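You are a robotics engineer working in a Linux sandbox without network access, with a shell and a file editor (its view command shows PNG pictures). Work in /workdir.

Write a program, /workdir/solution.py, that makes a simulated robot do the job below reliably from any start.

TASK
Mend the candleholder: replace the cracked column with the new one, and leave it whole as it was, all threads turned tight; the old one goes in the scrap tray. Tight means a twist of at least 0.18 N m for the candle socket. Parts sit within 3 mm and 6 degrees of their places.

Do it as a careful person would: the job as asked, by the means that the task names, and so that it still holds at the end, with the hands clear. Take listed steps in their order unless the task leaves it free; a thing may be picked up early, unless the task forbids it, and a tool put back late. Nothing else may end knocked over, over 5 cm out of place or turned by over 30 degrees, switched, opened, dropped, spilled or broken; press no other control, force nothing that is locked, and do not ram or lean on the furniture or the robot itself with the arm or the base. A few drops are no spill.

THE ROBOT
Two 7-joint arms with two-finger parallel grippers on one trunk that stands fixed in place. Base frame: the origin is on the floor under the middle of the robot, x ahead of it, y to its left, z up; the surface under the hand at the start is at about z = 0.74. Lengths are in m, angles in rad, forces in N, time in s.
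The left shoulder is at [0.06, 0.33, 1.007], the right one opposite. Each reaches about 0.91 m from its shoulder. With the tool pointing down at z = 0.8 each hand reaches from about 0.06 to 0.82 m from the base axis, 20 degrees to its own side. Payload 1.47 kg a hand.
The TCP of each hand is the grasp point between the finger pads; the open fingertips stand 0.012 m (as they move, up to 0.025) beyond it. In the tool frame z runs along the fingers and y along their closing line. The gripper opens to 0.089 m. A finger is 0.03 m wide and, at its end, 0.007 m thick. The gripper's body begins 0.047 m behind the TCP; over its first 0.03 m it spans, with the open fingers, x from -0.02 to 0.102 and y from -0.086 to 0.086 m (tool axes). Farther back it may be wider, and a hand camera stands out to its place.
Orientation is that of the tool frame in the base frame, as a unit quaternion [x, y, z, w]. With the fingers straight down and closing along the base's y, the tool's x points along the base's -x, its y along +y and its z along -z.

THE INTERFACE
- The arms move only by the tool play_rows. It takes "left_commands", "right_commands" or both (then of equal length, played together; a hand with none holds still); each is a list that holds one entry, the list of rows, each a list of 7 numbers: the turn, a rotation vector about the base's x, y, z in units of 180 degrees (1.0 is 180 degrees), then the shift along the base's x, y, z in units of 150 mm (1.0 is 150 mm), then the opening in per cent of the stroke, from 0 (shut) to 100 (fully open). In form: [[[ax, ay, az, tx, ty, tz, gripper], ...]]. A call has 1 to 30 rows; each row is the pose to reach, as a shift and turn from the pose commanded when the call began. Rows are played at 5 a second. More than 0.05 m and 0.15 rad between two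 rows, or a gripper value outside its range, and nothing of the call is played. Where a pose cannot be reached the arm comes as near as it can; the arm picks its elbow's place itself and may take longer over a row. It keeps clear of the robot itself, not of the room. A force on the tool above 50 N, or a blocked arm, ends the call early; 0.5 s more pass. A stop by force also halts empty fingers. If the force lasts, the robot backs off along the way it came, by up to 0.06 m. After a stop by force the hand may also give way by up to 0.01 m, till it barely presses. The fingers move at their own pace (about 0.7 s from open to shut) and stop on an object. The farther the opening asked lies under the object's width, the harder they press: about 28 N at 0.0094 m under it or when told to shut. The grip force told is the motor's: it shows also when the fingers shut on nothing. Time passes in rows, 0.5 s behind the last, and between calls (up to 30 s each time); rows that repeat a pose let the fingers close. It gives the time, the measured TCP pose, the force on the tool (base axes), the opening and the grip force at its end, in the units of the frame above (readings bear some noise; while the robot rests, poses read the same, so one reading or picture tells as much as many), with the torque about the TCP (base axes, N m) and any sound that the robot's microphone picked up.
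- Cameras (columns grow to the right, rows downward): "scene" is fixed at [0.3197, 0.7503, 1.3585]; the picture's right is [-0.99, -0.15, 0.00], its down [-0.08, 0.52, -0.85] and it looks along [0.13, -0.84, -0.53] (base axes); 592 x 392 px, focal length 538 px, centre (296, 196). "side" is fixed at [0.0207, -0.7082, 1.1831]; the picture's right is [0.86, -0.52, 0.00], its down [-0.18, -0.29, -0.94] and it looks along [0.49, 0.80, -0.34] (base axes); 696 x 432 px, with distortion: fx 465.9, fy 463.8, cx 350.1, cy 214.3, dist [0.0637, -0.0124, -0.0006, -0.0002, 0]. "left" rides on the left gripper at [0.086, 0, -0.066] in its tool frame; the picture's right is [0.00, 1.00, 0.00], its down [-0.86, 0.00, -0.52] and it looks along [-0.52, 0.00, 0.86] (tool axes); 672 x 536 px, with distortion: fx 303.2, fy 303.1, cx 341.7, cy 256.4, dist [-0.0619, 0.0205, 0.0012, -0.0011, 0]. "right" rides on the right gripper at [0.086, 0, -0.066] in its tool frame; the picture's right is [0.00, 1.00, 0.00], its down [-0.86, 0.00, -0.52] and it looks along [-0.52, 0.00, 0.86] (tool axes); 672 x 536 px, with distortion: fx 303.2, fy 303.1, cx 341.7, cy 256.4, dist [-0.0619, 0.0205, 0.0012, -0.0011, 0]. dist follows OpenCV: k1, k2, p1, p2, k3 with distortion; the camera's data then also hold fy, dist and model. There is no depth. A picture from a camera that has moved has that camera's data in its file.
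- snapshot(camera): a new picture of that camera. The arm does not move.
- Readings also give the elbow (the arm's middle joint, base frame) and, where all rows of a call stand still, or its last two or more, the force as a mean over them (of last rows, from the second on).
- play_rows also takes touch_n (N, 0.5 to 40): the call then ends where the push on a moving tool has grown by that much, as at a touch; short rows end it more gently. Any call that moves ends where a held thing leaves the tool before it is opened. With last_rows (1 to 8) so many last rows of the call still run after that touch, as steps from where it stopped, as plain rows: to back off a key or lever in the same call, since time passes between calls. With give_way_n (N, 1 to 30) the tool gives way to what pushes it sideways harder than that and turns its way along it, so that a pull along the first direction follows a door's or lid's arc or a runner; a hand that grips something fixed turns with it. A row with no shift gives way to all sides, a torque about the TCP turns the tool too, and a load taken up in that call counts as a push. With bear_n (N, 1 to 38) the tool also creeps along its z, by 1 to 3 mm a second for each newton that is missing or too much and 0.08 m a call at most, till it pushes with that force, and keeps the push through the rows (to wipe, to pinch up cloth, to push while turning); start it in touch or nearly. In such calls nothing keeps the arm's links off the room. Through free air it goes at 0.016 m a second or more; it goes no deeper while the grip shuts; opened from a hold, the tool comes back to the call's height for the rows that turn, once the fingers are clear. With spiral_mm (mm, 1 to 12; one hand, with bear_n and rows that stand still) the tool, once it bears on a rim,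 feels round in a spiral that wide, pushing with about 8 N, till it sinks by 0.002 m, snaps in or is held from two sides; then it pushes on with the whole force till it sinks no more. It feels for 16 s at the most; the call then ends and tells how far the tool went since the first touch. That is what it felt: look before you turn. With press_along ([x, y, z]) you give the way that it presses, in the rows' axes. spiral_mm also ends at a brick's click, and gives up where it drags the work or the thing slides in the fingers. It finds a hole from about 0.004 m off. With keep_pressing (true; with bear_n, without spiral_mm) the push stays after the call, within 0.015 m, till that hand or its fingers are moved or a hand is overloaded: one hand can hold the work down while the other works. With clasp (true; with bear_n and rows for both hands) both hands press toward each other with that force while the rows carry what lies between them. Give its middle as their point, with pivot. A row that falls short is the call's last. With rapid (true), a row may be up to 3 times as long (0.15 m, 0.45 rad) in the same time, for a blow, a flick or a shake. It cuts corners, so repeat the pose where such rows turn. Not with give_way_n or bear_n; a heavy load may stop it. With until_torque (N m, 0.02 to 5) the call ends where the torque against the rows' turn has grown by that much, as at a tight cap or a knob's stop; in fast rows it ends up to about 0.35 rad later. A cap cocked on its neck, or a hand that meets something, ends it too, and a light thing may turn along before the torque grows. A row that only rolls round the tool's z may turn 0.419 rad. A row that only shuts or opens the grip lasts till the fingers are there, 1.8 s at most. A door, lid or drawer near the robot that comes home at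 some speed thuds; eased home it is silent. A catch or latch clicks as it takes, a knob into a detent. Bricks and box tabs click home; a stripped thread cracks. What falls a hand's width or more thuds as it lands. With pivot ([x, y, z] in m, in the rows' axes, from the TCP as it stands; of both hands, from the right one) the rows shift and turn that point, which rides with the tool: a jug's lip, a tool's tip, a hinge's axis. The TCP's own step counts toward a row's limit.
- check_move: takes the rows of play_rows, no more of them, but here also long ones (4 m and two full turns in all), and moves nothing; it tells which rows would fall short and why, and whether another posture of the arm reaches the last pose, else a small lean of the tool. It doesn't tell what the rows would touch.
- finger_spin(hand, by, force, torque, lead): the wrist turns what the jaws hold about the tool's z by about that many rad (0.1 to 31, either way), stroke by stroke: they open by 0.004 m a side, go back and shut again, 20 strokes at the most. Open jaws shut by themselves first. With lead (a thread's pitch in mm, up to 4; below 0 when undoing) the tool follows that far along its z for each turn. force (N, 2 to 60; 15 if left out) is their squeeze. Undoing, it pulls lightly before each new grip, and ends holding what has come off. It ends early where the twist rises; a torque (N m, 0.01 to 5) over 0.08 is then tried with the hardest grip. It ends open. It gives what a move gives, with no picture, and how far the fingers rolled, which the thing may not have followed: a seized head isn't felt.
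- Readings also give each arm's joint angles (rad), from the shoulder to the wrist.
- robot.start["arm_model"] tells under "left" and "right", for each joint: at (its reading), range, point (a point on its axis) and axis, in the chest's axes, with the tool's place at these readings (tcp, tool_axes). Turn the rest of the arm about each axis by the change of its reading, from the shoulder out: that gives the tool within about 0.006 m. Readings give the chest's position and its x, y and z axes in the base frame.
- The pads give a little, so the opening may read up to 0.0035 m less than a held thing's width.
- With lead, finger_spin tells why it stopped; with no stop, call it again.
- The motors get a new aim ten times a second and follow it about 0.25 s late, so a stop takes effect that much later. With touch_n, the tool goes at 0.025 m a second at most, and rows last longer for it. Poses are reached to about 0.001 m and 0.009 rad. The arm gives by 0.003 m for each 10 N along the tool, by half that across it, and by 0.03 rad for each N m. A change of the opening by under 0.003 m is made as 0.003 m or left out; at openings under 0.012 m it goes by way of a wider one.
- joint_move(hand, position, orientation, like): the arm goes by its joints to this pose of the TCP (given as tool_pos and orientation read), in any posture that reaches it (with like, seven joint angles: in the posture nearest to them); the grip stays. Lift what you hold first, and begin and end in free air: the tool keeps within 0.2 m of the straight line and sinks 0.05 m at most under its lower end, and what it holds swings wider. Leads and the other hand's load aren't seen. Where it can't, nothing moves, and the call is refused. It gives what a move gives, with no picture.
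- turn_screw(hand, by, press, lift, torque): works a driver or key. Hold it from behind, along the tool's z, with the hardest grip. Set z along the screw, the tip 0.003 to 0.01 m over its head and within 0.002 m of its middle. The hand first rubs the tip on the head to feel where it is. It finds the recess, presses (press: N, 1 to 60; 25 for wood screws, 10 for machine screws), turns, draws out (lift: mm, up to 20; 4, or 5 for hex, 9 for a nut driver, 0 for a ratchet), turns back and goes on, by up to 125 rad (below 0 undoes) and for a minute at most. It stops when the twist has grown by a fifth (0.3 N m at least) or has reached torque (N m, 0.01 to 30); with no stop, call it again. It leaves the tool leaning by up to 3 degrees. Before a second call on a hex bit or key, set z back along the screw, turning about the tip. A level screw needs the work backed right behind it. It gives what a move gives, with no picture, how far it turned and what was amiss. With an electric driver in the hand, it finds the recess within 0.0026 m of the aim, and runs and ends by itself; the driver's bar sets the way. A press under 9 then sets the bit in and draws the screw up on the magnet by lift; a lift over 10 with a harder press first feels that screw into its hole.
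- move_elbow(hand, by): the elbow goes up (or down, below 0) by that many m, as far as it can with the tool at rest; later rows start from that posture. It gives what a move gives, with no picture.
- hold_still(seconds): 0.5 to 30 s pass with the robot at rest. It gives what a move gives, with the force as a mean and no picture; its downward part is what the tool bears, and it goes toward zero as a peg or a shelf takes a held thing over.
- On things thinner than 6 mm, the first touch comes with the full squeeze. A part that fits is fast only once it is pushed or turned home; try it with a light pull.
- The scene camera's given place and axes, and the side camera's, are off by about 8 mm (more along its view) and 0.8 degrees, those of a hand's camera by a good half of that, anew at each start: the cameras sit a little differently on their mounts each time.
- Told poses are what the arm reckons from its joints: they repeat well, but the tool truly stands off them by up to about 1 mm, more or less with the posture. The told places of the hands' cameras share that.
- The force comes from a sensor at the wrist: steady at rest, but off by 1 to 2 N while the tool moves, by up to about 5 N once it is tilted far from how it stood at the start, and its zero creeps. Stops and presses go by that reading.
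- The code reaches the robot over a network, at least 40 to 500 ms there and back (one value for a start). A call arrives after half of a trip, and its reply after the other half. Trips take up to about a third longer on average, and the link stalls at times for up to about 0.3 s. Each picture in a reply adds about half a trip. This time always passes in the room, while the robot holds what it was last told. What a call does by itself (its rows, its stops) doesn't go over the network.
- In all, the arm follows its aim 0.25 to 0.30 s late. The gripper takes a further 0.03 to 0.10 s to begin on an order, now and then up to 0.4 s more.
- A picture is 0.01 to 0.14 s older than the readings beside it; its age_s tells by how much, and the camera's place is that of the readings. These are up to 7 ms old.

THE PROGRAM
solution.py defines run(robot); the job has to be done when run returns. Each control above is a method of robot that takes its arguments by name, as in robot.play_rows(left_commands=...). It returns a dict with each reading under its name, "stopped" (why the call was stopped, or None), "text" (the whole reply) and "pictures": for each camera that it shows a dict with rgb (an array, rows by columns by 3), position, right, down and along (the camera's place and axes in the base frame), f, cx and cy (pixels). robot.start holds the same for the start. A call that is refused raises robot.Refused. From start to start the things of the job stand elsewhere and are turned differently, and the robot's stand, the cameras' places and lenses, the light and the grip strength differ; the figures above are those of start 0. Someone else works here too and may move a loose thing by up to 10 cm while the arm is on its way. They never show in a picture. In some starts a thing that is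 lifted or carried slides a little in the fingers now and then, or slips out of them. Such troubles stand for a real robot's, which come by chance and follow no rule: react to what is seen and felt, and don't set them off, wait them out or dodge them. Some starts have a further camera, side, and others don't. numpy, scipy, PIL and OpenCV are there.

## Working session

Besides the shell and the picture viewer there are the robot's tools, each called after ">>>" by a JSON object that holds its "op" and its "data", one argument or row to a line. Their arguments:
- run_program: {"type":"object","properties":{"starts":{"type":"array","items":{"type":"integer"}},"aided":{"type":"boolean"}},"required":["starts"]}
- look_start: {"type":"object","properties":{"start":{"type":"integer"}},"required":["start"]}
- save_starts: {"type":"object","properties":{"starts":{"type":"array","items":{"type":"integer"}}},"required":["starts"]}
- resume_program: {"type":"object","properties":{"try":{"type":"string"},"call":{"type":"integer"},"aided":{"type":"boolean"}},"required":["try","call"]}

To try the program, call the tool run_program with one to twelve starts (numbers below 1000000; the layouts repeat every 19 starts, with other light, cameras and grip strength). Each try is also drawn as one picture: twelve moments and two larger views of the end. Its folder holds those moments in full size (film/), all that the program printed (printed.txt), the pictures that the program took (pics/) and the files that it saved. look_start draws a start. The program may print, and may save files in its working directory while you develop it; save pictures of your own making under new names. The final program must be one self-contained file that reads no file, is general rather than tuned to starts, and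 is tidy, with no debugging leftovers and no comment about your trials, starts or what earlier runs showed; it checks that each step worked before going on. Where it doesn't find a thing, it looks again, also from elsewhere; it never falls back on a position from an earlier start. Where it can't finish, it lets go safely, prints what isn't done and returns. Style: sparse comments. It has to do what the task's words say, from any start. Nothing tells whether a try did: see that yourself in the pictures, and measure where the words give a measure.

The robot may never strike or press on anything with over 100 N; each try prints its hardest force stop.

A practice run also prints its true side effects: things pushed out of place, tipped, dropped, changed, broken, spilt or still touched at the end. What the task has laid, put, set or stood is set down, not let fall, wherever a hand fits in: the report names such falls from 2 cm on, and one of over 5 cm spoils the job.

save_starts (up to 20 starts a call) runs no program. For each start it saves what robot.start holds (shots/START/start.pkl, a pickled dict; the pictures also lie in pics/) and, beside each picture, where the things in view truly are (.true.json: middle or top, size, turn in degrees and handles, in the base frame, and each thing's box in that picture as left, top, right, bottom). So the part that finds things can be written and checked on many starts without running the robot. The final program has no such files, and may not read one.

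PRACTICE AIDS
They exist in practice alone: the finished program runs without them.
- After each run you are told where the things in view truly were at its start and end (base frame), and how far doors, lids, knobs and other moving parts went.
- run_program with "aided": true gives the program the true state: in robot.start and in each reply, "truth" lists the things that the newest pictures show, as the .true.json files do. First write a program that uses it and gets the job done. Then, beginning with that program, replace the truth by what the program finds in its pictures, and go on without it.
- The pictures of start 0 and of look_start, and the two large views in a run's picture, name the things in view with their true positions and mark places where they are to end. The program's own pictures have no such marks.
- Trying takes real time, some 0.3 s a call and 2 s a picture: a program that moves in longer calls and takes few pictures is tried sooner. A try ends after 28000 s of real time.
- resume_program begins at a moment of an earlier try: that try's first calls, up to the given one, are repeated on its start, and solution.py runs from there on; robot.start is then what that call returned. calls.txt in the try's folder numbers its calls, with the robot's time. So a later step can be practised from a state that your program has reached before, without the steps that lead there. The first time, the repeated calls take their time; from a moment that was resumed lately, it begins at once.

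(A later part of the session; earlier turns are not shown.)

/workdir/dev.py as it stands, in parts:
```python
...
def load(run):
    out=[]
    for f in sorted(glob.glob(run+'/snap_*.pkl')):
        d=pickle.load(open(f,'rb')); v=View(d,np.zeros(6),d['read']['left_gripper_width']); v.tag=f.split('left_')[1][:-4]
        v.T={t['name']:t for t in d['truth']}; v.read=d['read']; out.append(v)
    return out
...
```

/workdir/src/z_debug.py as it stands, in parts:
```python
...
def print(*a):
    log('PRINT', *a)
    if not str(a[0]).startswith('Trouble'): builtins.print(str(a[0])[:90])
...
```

>>> {"op": "run_program", "data": {
  "starts": [100,101,102,103,104,105,106,107,108,109,110,111],
  "aided": false
}}

```text
start 100: the program ran to its end; ended at 536 s after 300 calls; force stops 0; side effects: none; picture: runs/033_start100/film.png
truly, at the start (base frame, m): marble foot middle [0.372, 0.162, 0.796], turned -82.0 degrees; new column middle [0.448, 0.004, 0.775], turned -128.0 degrees; brass gallery middle [0.372, 0.162, 0.846], turned -82.0 degrees; beeswax stub middle [0.372, 0.162, 0.889], turned -82.0 degrees; glass chimney middle [0.372, 0.162, 0.902], turned -82.0 degrees; candle socket middle [0.372, 0.162, 0.862], turned -82.0 degrees; cracked column middle [0.372, 0.162, 0.803], turned -82.0 degrees; lamp scrap top [0.38, -0.17, 0.744], turned -90.0 degrees; scrap tray middle [0.38, -0.17, 0.754], turned -90.0 degrees
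truly, at the end (base frame, m): marble foot middle [0.372, 0.162, 0.796], turned -76.0 degrees; new column middle [0.371, 0.162, 0.803], turned -122.0 degrees; brass gallery middle [0.372, 0.162, 0.846], turned -83.0 degrees; beeswax stub middle [0.371, 0.162, 0.889], turned -80.0 degrees; glass chimney middle [0.372, 0.162, 0.902], turned -82.0 degrees; candle socket middle [0.372, 0.162, 0.862], turned 115.0 degrees; cracked column middle [0.38, -0.177, 0.779], turned -82.0 degrees; lamp scrap top [0.38, -0.17, 0.744], turned -90.0 degrees
The candle socket took a twist of 0.37 N m.
The candleholder is mended.

start 101: the program ran to its end; ended at 569 s after 311 calls; force stops 0; side effects: none; picture: runs/033_start101/film.png
truly, at the start (base frame, m): marble foot middle [0.586, 0.256, 0.796], turned -122.0 degrees; new column middle [0.448, 0.124, 0.775], turned 161.0 degrees; brass gallery middle [0.586, 0.256, 0.846], turned -122.0 degrees; beeswax stub middle [0.586, 0.256, 0.889], turned -122.0 degrees; glass chimney middle [0.586, 0.256, 0.902], turned -122.0 degrees; candle socket middle [0.586, 0.256, 0.862], turned -122.0 degrees; cracked column middle [0.586, 0.256, 0.803], turned -122.0 degrees; lamp scrap top [0.48, -0.17, 0.744], turned -90.0 degrees; scrap tray middle [0.48, -0.17, 0.754], turned -90.0 degrees
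truly, at the end (base frame, m): marble foot middle [0.587, 0.256, 0.796], turned -123.0 degrees; new column middle [0.587, 0.257, 0.803], turned 159.0 degrees; brass gallery middle [0.587, 0.256, 0.846], turned -122.0 degrees; beeswax stub middle [0.587, 0.256, 0.889], turned -122.0 degrees; glass chimney middle [0.588, 0.256, 0.902], turned -122.0 degrees; candle socket middle [0.587, 0.256, 0.862], turned 85.0 degrees; cracked column middle [0.48, -0.172, 0.779], turned -122.0 degrees; lamp scrap top [0.48, -0.17, 0.744], turned -90.0 degrees
The candle socket took a twist of 0.28 N m.
The candleholder is mended.

start 102: the program ran to its end; ended at 637 s after 344 calls; force stops 0; side effects: none; picture: runs/033_start102/film.png
truly, at the start (base frame, m): marble foot middle [0.505, 0.253, 0.796], turned -77.0 degrees; new column middle [0.59, -0.051, 0.775], turned 115.0 degrees; brass gallery middle [0.505, 0.253, 0.846], turned -77.0 degrees; beeswax stub middle [0.505, 0.253, 0.889], turned -77.0 degrees; glass chimney middle [0.505, 0.253, 0.902], turned -77.0 degrees; candle socket middle [0.505, 0.253, 0.862], turned -77.0 degrees; cracked column middle [0.505, 0.253, 0.803], turned -77.0 degrees; lamp scrap top [0.53, -0.22, 0.744], turned -90.0 degrees
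truly, at the end (base frame, m): marble foot middle [0.506, 0.253, 0.796], turned -77.0 degrees; new column middle [0.507, 0.254, 0.803], turned 115.0 degrees; brass gallery middle [0.507, 0.254, 0.846], turned -1.0 degrees; beeswax stub middle [0.507, 0.253, 0.889], turned -78.0 degrees; glass chimney middle [0.507, 0.254, 0.902], turned -77.0 degrees; candle socket middle [0.506, 0.253, 0.862], turned 146.0 degrees; cracked column middle [0.536, -0.213, 0.779], turned -75.0 degrees; lamp scrap top [0.53, -0.22, 0.744], turned -90.0 degrees
The candle socket took a twist of 0.30 N m.
The candleholder is mended.

start 103: the program ran to its end; ended at 590 s after 336 calls; force stops 0; side effects: none; picture: runs/033_start103/film.png
truly, at the start (base frame, m): marble foot middle [0.539, 0.045, 0.796], turned -117.0 degrees; new column middle [0.35, -0.089, 0.775], turned 76.0 degrees; brass gallery middle [0.539, 0.045, 0.846], turned -117.0 degrees; beeswax stub middle [0.539, 0.045, 0.889], turned -117.0 degrees; glass chimney middle [0.539, 0.045, 0.902], turned -117.0 degrees; candle socket middle [0.539, 0.045, 0.862], turned -117.0 degrees; cracked column middle [0.539, 0.045, 0.803], turned -117.0 degrees; lamp scrap top [0.43, -0.27, 0.744], turned -90.0 degrees; scrap tray middle [0.43, -0.27, 0.754], turned -90.0 degrees
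truly, at the end (base frame, m): marble foot middle [0.539, 0.045, 0.796], turned -117.0 degrees; new column middle [0.539, 0.045, 0.803], turned 76.0 degrees; brass gallery middle [0.538, 0.044, 0.846], turned -102.0 degrees; beeswax stub middle [0.539, 0.044, 0.889], turned -118.0 degrees; glass chimney middle [0.539, 0.044, 0.902], turned -118.0 degrees; candle socket middle [0.539, 0.045, 0.862], turned 97.0 degrees; cracked column middle [0.428, -0.264, 0.779], turned -117.0 degrees; lamp scrap top [0.43, -0.27, 0.744], turned -90.0 degrees; scrap tray middle [0.43, -0.27, 0.754], turned -90.0 degrees
The candle socket took a twist of 0.30 N m.
The candleholder is mended.

start 104: the program ran to its end; ended at 503 s after 303 calls; force stops 0; side effects: none; picture: runs/033_start104/film.png
truly, at the start (base frame, m): marble foot middle [0.517, 0.265, 0.796], turned -85.0 degrees; new column middle [0.297, 0.14, 0.775], turned -10.0 degrees; brass gallery middle [0.517, 0.265, 0.846], turned -85.0 degrees; beeswax stub middle [0.517, 0.265, 0.889], turned -85.0 degrees; glass chimney middle [0.517, 0.265, 0.902], turned -85.0 degrees; candle socket middle [0.517, 0.265, 0.862], turned -85.0 degrees; cracked column middle [0.517, 0.265, 0.803], turned -85.0 degrees; lamp scrap top [0.374, -0.063, 0.744], turned 71.0 degrees; scrap tray middle [0.374, -0.063, 0.754], turned 71.0 degrees
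truly, at the end (base frame, m): marble foot middle [0.519, 0.265, 0.796], turned -88.0 degrees; new column middle [0.519, 0.266, 0.803], turned -13.0 degrees; brass gallery middle [0.52, 0.265, 0.847], turned -89.0 degrees; beeswax stub middle [0.519, 0.266, 0.889], turned -85.0 degrees; glass chimney middle [0.52, 0.266, 0.902], turned -86.0 degrees; candle socket middle [0.519, 0.265, 0.862], turned 167.0 degrees; cracked column middle [0.372, -0.068, 0.779], turned -99.0 degrees; lamp scrap top [0.374, -0.063, 0.744], turned 71.0 degrees
Trouble with the new column: things have been moved.
The candle socket took a twist of 0.27 N m.
The candleholder is mended.

start 105: the program ran to its end; ended at 549 s after 312 calls; force stops 0; side effects: none; picture: runs/033_start105/film.png
truly, at the start (base frame, m): marble foot middle [0.559, 0.351, 0.796], turned -122.0 degrees; new column middle [0.554, 0.167, 0.775], turned 120.0 degrees; brass gallery middle [0.559, 0.351, 0.846], turned -122.0 degrees; beeswax stub middle [0.559, 0.351, 0.889], turned -122.0 degrees; glass chimney middle [0.559, 0.351, 0.902], turned -122.0 degrees; candle socket middle [0.559, 0.351, 0.862], turned -122.0 degrees; cracked column middle [0.559, 0.351, 0.803], turned -122.0 degrees; lamp scrap top [0.458, -0.006, 0.744], turned 37.0 degrees; scrap tray middle [0.458, -0.006, 0.754], turned 37.0 degrees
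truly, at the end (base frame, m): marble foot middle [0.559, 0.351, 0.796], turned -123.0 degrees; new column middle [0.559, 0.352, 0.803], turned 121.0 degrees; brass gallery middle [0.558, 0.351, 0.846], turned -122.0 degrees; beeswax stub middle [0.559, 0.351, 0.889], turned -122.0 degrees; glass chimney middle [0.558, 0.35, 0.902], turned -122.0 degrees; candle socket middle [0.559, 0.351, 0.862], turned 76.0 degrees; cracked column middle [0.46, -0.001, 0.779], turned -123.0 degrees; lamp scrap top [0.458, -0.006, 0.744], turned 37.0 degrees
The candle socket took a twist of 0.30 N m.
The candleholder is mended.

start 106: the program ran to its end; ended at 570 s after 334 calls; force stops 0; side effects: none; picture: runs/033_start106/film.png
truly, at the start (base frame, m): marble foot middle [0.517, 0.031, 0.796], turned -102.0 degrees; new column middle [0.399, -0.058, 0.775], turned -121.0 degrees; brass gallery middle [0.517, 0.031, 0.846], turned -102.0 degrees; beeswax stub middle [0.517, 0.031, 0.889], turned -102.0 degrees; glass chimney middle [0.517, 0.031, 0.902], turned -102.0 degrees; candle socket middle [0.517, 0.031, 0.862], turned -102.0 degrees; cracked column middle [0.517, 0.031, 0.803], turned -102.0 degrees; lamp scrap top [0.43, -0.27, 0.744], turned -90.0 degrees; scrap tray middle [0.43, -0.27, 0.754], turned -90.0 degrees
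truly, at the end (base frame, m): marble foot middle [0.518, 0.032, 0.796], turned -103.0 degrees; new column middle [0.518, 0.032, 0.803], turned -123.0 degrees; brass gallery middle [0.518, 0.032, 0.846], turned -102.0 degrees; beeswax stub middle [0.518, 0.032, 0.889], turned -102.0 degrees; glass chimney middle [0.518, 0.031, 0.902], turned -102.0 degrees; candle socket middle [0.518, 0.032, 0.862], turned 113.0 degrees; cracked column middle [0.435, -0.265, 0.779], turned -132.0 degrees; lamp scrap top [0.43, -0.27, 0.744], turned -90.0 degrees; scrap tray middle [0.43, -0.27, 0.754], turned -90.0 degrees
The candle socket took a twist of 0.25 N m.
The candleholder is mended.

start 107: the program ran to its end; ended at 697 s after 382 calls; force stops 0; side effects: none; picture: runs/033_start107/film.png
truly, at the start (base frame, m): marble foot middle [0.38, 0.071, 0.796], turned -101.0 degrees; new column middle [0.495, 0.193, 0.775], turned 73.0 degrees; brass gallery middle [0.38, 0.071, 0.846], turned -101.0 degrees; beeswax stub middle [0.38, 0.071, 0.889], turned -101.0 degrees; glass chimney middle [0.38, 0.071, 0.902], turned -101.0 degrees; candle socket middle [0.38, 0.071, 0.862], turned -101.0 degrees; cracked column middle [0.38, 0.071, 0.803], turned -101.0 degrees; lamp scrap top [0.38, -0.22, 0.744], turned -90.0 degrees; leaflet middle [0.686, 0.15, 0.873], turned -80.0 degrees; scrap tray middle [0.38, -0.22, 0.754], turned -90.0 degrees
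truly, at the end (base frame, m): marble foot middle [0.38, 0.071, 0.796], turned -101.0 degrees; new column middle [0.381, 0.071, 0.803], turned 69.0 degrees; brass gallery middle [0.381, 0.07, 0.846], turned -99.0 degrees; beeswax stub middle [0.381, 0.071, 0.889], turned -101.0 degrees; glass chimney middle [0.38, 0.071, 0.902], turned -102.0 degrees; candle socket middle [0.38, 0.071, 0.862], turned 133.0 degrees; cracked column middle [0.379, -0.225, 0.779], turned -94.0 degrees; lamp scrap top [0.38, -0.22, 0.744], turned -90.0 degrees; scrap tray middle [0.38, -0.22, 0.754], turned -90.0 degrees
Trouble with the new column: it is not in the fingers.
The candle socket took a twist of 0.28 N m.
The candleholder is mended.

start 108: the program ran to its end; ended at 529 s after 299 calls; force stops 0; side effects: none; picture: runs/033_start108/film.png
truly, at the start (base frame, m): marble foot middle [0.435, 0.159, 0.796], turned -134.0 degrees; new column middle [0.588, 0.26, 0.775], turned 143.0 degrees; brass gallery middle [0.435, 0.159, 0.846], turned -134.0 degrees; beeswax stub middle [0.435, 0.159, 0.889], turned -134.0 degrees; glass chimney middle [0.435, 0.159, 0.902], turned -134.0 degrees; candle socket middle [0.435, 0.159, 0.862], turned -134.0 degrees; cracked column middle [0.435, 0.159, 0.803], turned -134.0 degrees; lamp scrap top [0.492, -0.027, 0.744], turned 124.0 degrees; scrap tray middle [0.492, -0.027, 0.754], turned 124.0 degrees
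truly, at the end (base frame, m): marble foot middle [0.434, 0.159, 0.796], turned -134.0 degrees; new column middle [0.434, 0.16, 0.803], turned 143.0 degrees; brass gallery middle [0.434, 0.159, 0.846], turned -135.0 degrees; beeswax stub middle [0.435, 0.159, 0.889], turned -134.0 degrees; glass chimney middle [0.435, 0.16, 0.902], turned -135.0 degrees; candle socket middle [0.434, 0.159, 0.862], turned 115.0 degrees; cracked column middle [0.492, -0.027, 0.779], turned -134.0 degrees; lamp scrap top [0.492, -0.027, 0.744], turned 124.0 degrees
The candle socket took a twist of 0.27 N m.
The candleholder is mended.

start 109: the program ran to its end; ended at 630 s after 326 calls; force stops 0; side effects: none; picture: runs/033_start109/film.png
truly, at the start (base frame, m): marble foot middle [0.323, 0.093, 0.796], turned -27.0 degrees; new column middle [0.355, -0.097, 0.775], turned 12.0 degrees; brass gallery middle [0.323, 0.093, 0.846], turned -27.0 degrees; beeswax stub middle [0.323, 0.093, 0.889], turned -27.0 degrees; glass chimney middle [0.323, 0.093, 0.902], turned -27.0 degrees; candle socket middle [0.323, 0.093, 0.862], turned -27.0 degrees; cracked column middle [0.323, 0.093, 0.803], turned -27.0 degrees; lamp scrap top [0.38, -0.27, 0.744], turned -90.0 degrees; scrap tray middle [0.38, -0.27, 0.754], turned -90.0 degrees; leaflet middle [0.73, 0.107, 0.873], turned -76.0 degrees
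truly, at the end (base frame, m): marble foot middle [0.324, 0.093, 0.796], turned -27.0 degrees; new column middle [0.324, 0.092, 0.803], turned 12.0 degrees; brass gallery middle [0.324, 0.092, 0.846], turned -28.0 degrees; beeswax stub middle [0.324, 0.092, 0.889], turned -27.0 degrees; glass chimney middle [0.325, 0.092, 0.902], turned -27.0 degrees; candle socket middle [0.324, 0.093, 0.862], turned -21.0 degrees; cracked column middle [0.372, -0.259, 0.779], turned -27.0 degrees; lamp scrap top [0.38, -0.27, 0.744], turned -90.0 degrees; scrap tray middle [0.38, -0.27, 0.754], turned -90.0 degrees
The candle socket took a twist of 0.33 N m.
The candleholder is mended.

start 110: the program ran to its end; ended at 642 s after 311 calls; force stops 0; side effects: none; picture: runs/033_start110/film.png
truly, at the start (base frame, m): marble foot middle [0.448, 0.167, 0.796], turned -124.0 degrees; new column middle [0.263, 0.035, 0.775], turned -98.0 degrees; brass gallery middle [0.448, 0.167, 0.846], turned -124.0 degrees; beeswax stub middle [0.448, 0.167, 0.889], turned -124.0 degrees; glass chimney middle [0.448, 0.167, 0.902], turned -124.0 degrees; candle socket middle [0.448, 0.167, 0.862], turned -124.0 degrees; cracked column middle [0.448, 0.167, 0.803], turned -124.0 degrees; lamp scrap top [0.38, -0.17, 0.744], turned -90.0 degrees; scrap tray middle [0.38, -0.17, 0.754], turned -90.0 degrees
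truly, at the end (base frame, m): marble foot middle [0.448, 0.167, 0.796], turned -124.0 degrees; new column middle [0.448, 0.167, 0.803], turned -98.0 degrees; brass gallery middle [0.447, 0.167, 0.846], turned -119.0 degrees; beeswax stub middle [0.448, 0.167, 0.889], turned -124.0 degrees; glass chimney middle [0.448, 0.166, 0.902], turned -124.0 degrees; candle socket middle [0.448, 0.167, 0.862], turned 66.0 degrees; cracked column middle [0.38, -0.176, 0.779], turned -125.0 degrees; lamp scrap top [0.38, -0.17, 0.744], turned -90.0 degrees
The candle socket took a twist of 0.35 N m.
The candleholder is mended.

start 111: the program ran to its end; ended at 545 s after 321 calls; force stops 0; side effects: none; picture: runs/033_start111/film.png
truly, at the start (base frame, m): marble foot middle [0.514, 0.244, 0.796], turned -61.0 degrees; new column middle [0.533, 0.03, 0.775], turned -97.0 degrees; brass gallery middle [0.514, 0.244, 0.846], turned -61.0 degrees; beeswax stub middle [0.514, 0.244, 0.889], turned -61.0 degrees; glass chimney middle [0.514, 0.244, 0.902], turned -61.0 degrees; candle socket middle [0.514, 0.244, 0.862], turned -61.0 degrees; cracked column middle [0.514, 0.244, 0.803], turned -61.0 degrees; lamp scrap top [0.48, -0.17, 0.744], turned -90.0 degrees; scrap tray middle [0.48, -0.17, 0.754], turned -90.0 degrees
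truly, at the end (base frame, m): marble foot middle [0.514, 0.244, 0.796], turned -60.0 degrees; new column middle [0.514, 0.243, 0.803], turned -96.0 degrees; brass gallery middle [0.514, 0.243, 0.846], turned -62.0 degrees; beeswax stub middle [0.514, 0.244, 0.889], turned -60.0 degrees; glass chimney middle [0.515, 0.243, 0.902], turned -61.0 degrees; candle socket middle [0.514, 0.244, 0.862], turned 165.0 degrees; cracked column middle [0.48, -0.176, 0.779], turned -61.0 degrees; lamp scrap top [0.48, -0.17, 0.744], turned -90.0 degrees
The candle socket took a twist of 0.34 N m.
The candleholder is mended.
```

View /workdir/runs/033_start107/film.png

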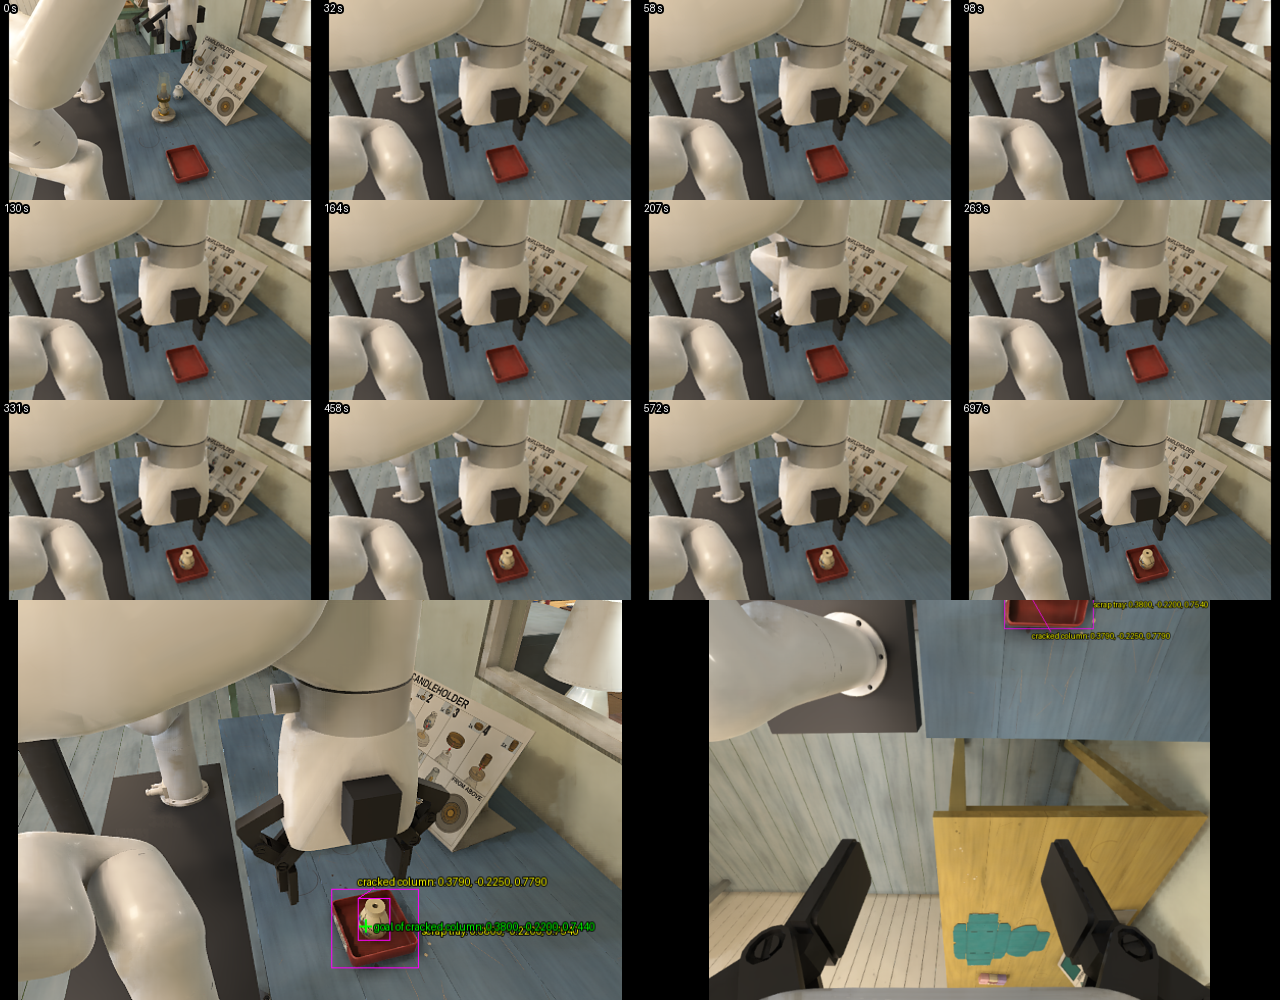

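```bash
cd /workdir; cp solution.py final_033.py; ls runs/033_start107 runs/033_start107/film; cat runs/033_start107/printed.txt; head -5 runs/033_start107/calls.txt | cut -c1-250; grep -n -i -E "left the tool|thud|crack" runs/033_*/calls.txt | cut -c1-250
```

```text
runs/033_start107:
calls.txt
film
film.png
pics
printed.txt
solution.py

runs/033_start107/film:
00_0s.png
01_32s.png
02_58s.png
03_98s.png
04_130s.png
05_164s.png
06_207s.png
07_263s.png
08_331s.png
09_458s.png
10_572s.png
11_697s.png
Trouble with the new column: it is not in the fingers.
The candle socket took a twist of 0.28 N m.
The candleholder is mended.
1 3.7 s play_rows
2 9.0 s play_rows
3 10.7 s play_rows
4 10.9 s snapshot
5 18.3 s play_rows
```

```bash
cd /workdir && ls runs/033_start107/pics | tail -8; ls runs/033_start107/pics | wc -l; python - <<'E'
import glob,json,cv2,numpy as np
ends={100:(.372,.162),101:(.587,.256),102:(.506,.253),103:(.539,.045),104:(.519,.265),105:(.559,.351),106:(.518,.032),107:(.38,.071),108:(.434,.159),109:(.324,.093),110:(.448,.167),111:(.514,.244)}
tiles=[]
for s,xy in ends.items():
    fs=sorted(glob.glob(f'runs/033_start{s}/pics/*left.png'))
    best=None
    for f in fs[-2:]:
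        j=json.load(open(f[:-4]+'.json'))
        if s==100 and best is None: print(j)
        c=np.array([*xy,0.84])-j['position']
        z=c@j['along']; u=c@j['right']/z*j['f']+j['cx']; v=c@j['down']/z*j['f']+j['cy']
        side=np.hypot(c[0],c[1])
        ok=60<u<612 and 60<v<470
        if best is None or (ok,side)>best[0]: best=((ok,side),f,u,v)
    im=cv2.copyMakeBorder(cv2.imread(best[1]),200,200,200,200,cv2.BORDER_CONSTANT)
    u,v=int(np.clip(best[2],0,671))+200,int(np.clip(best[3],0,535))+200
    t=cv2.resize(im[v-115:v+115,u-115:u+115],(330,330),interpolation=cv2.INTER_CUBIC)
    cv2.putText(t,str(s),(4,18),0,.6,(0,255,255),2); tiles.append(t)
cv2.imwrite('v/ends033.jpg',np.vstack([np.hstack(tiles[i:i+4]) for i in (0,4,8)]))
E
```

```text
412_left.json
412_left.png
424_left.json
424_left.png
426_left.json
426_left.png
428_left.json
428_left.png
168
{'position': [0.5873, 0.2002, 1.1869], 'right': [-0.0028, -1.0, 0.004], 'down': [-0.8527, 0.0045, 0.5224], 'along': [-0.5224, -0.002, -0.8527], 'f': 303.2, 'cx': 341.7, 'cy': 256.4, 'fy': 303.1, 'dist': [-0.0619, 0.0205, 0.0012, -0.0011, 0], 'model': 'radial', 'age_s': 0.11}
```

View /workdir/v/ends033.jpg

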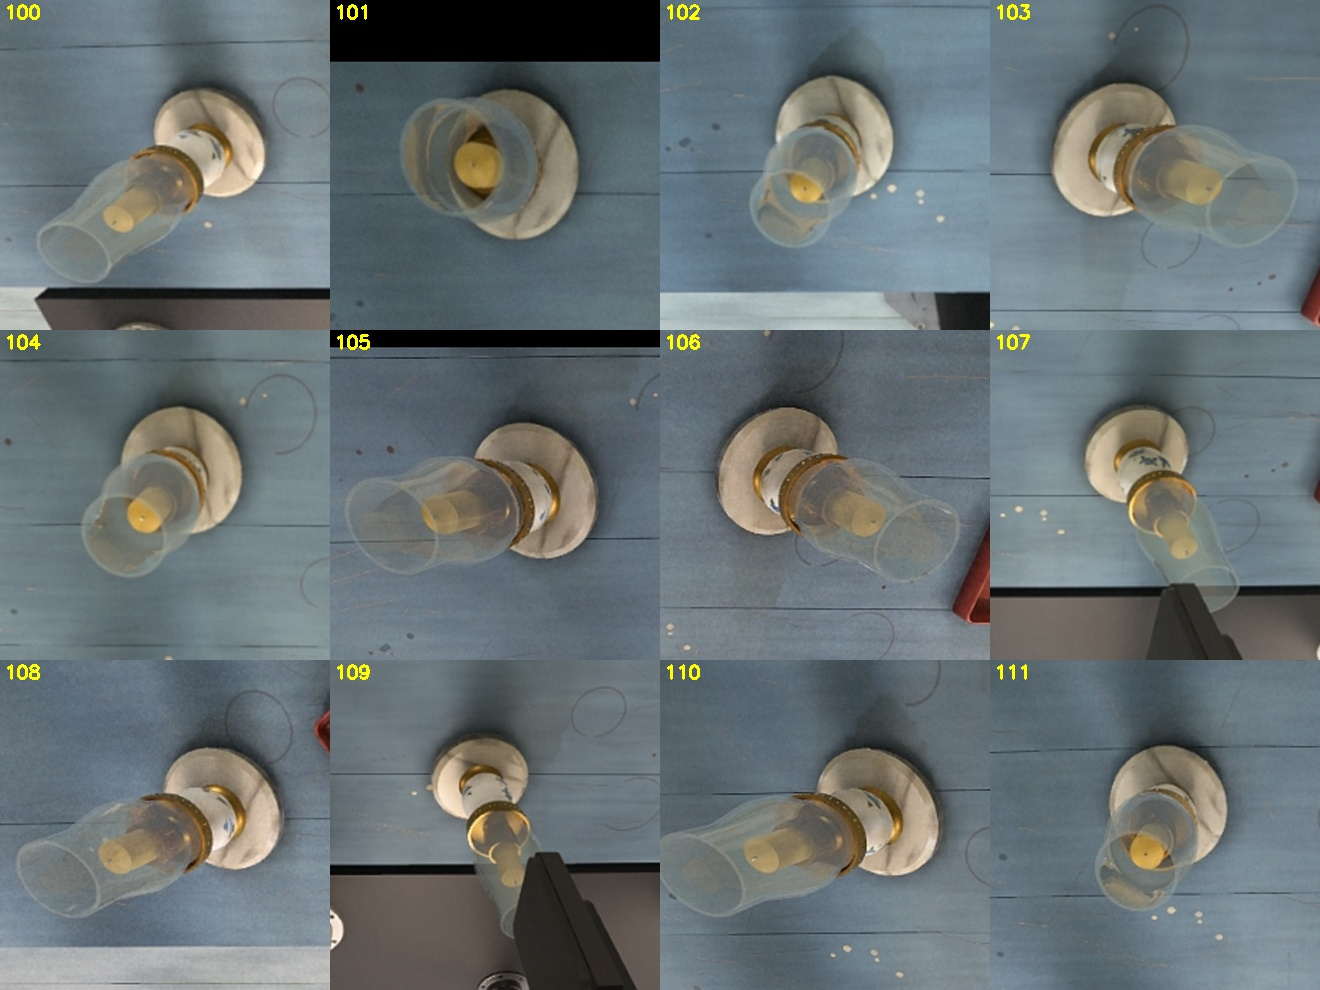

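```bash
cd /workdir && python - <<'E'
import glob,json,cv2,numpy as np,os
fs=sorted(glob.glob('runs/033_start107/pics/*left.png'))
print([os.path.basename(f)[:3] for f in fs][4:])
calls=[l.split() for l in open('runs/033_start107/calls.txt')]
snaps=[c for c in calls if c[-1]=='snapshot']
print(len(snaps),len(fs))
off=len(fs)-len(snaps)
tiles=[]
for c,f in zip(snaps,fs[off:]):
    t=float(c[1])
    if 290<t<440:
        im=cv2.resize(cv2.imread(f),(320,255),interpolation=cv2.INTER_AREA)
        cv2.putText(im,f'{c[0]} {t:.0f}s',(4,18),0,.6,(0,255,255),2); tiles.append(im)
print(len(tiles))
tiles=tiles[:24]
while len(tiles)%4: tiles.append(0*tiles[0])
cv2.imwrite('v/slip107.jpg',np.vstack([np.hstack(tiles[i:i+4]) for i in range(0,len(tiles),4)]))
E
```

```text
['013', '015', '021', '024', '028', '037', '042', '044', '048', '061', '066', '068', '072', '077', '088', '097', '107', '116', '123', '139', '144', '146', '149', '159', '162', '164', '168', '176', '180', '185', '188', '194', '201', '205', '207', '209', '212', '216', '227', '229', '231', '233', '238', '257', '260', '264', '270', '273', '281', '285', '289', '293', '296', '307', '310', '313', '317', '319', '329', '336', '342', '350', '358', '367', '376', '379', '382', '388', '391', '398', '401', '404', '410', '412', '424', '426', '428']
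80 81
17
```

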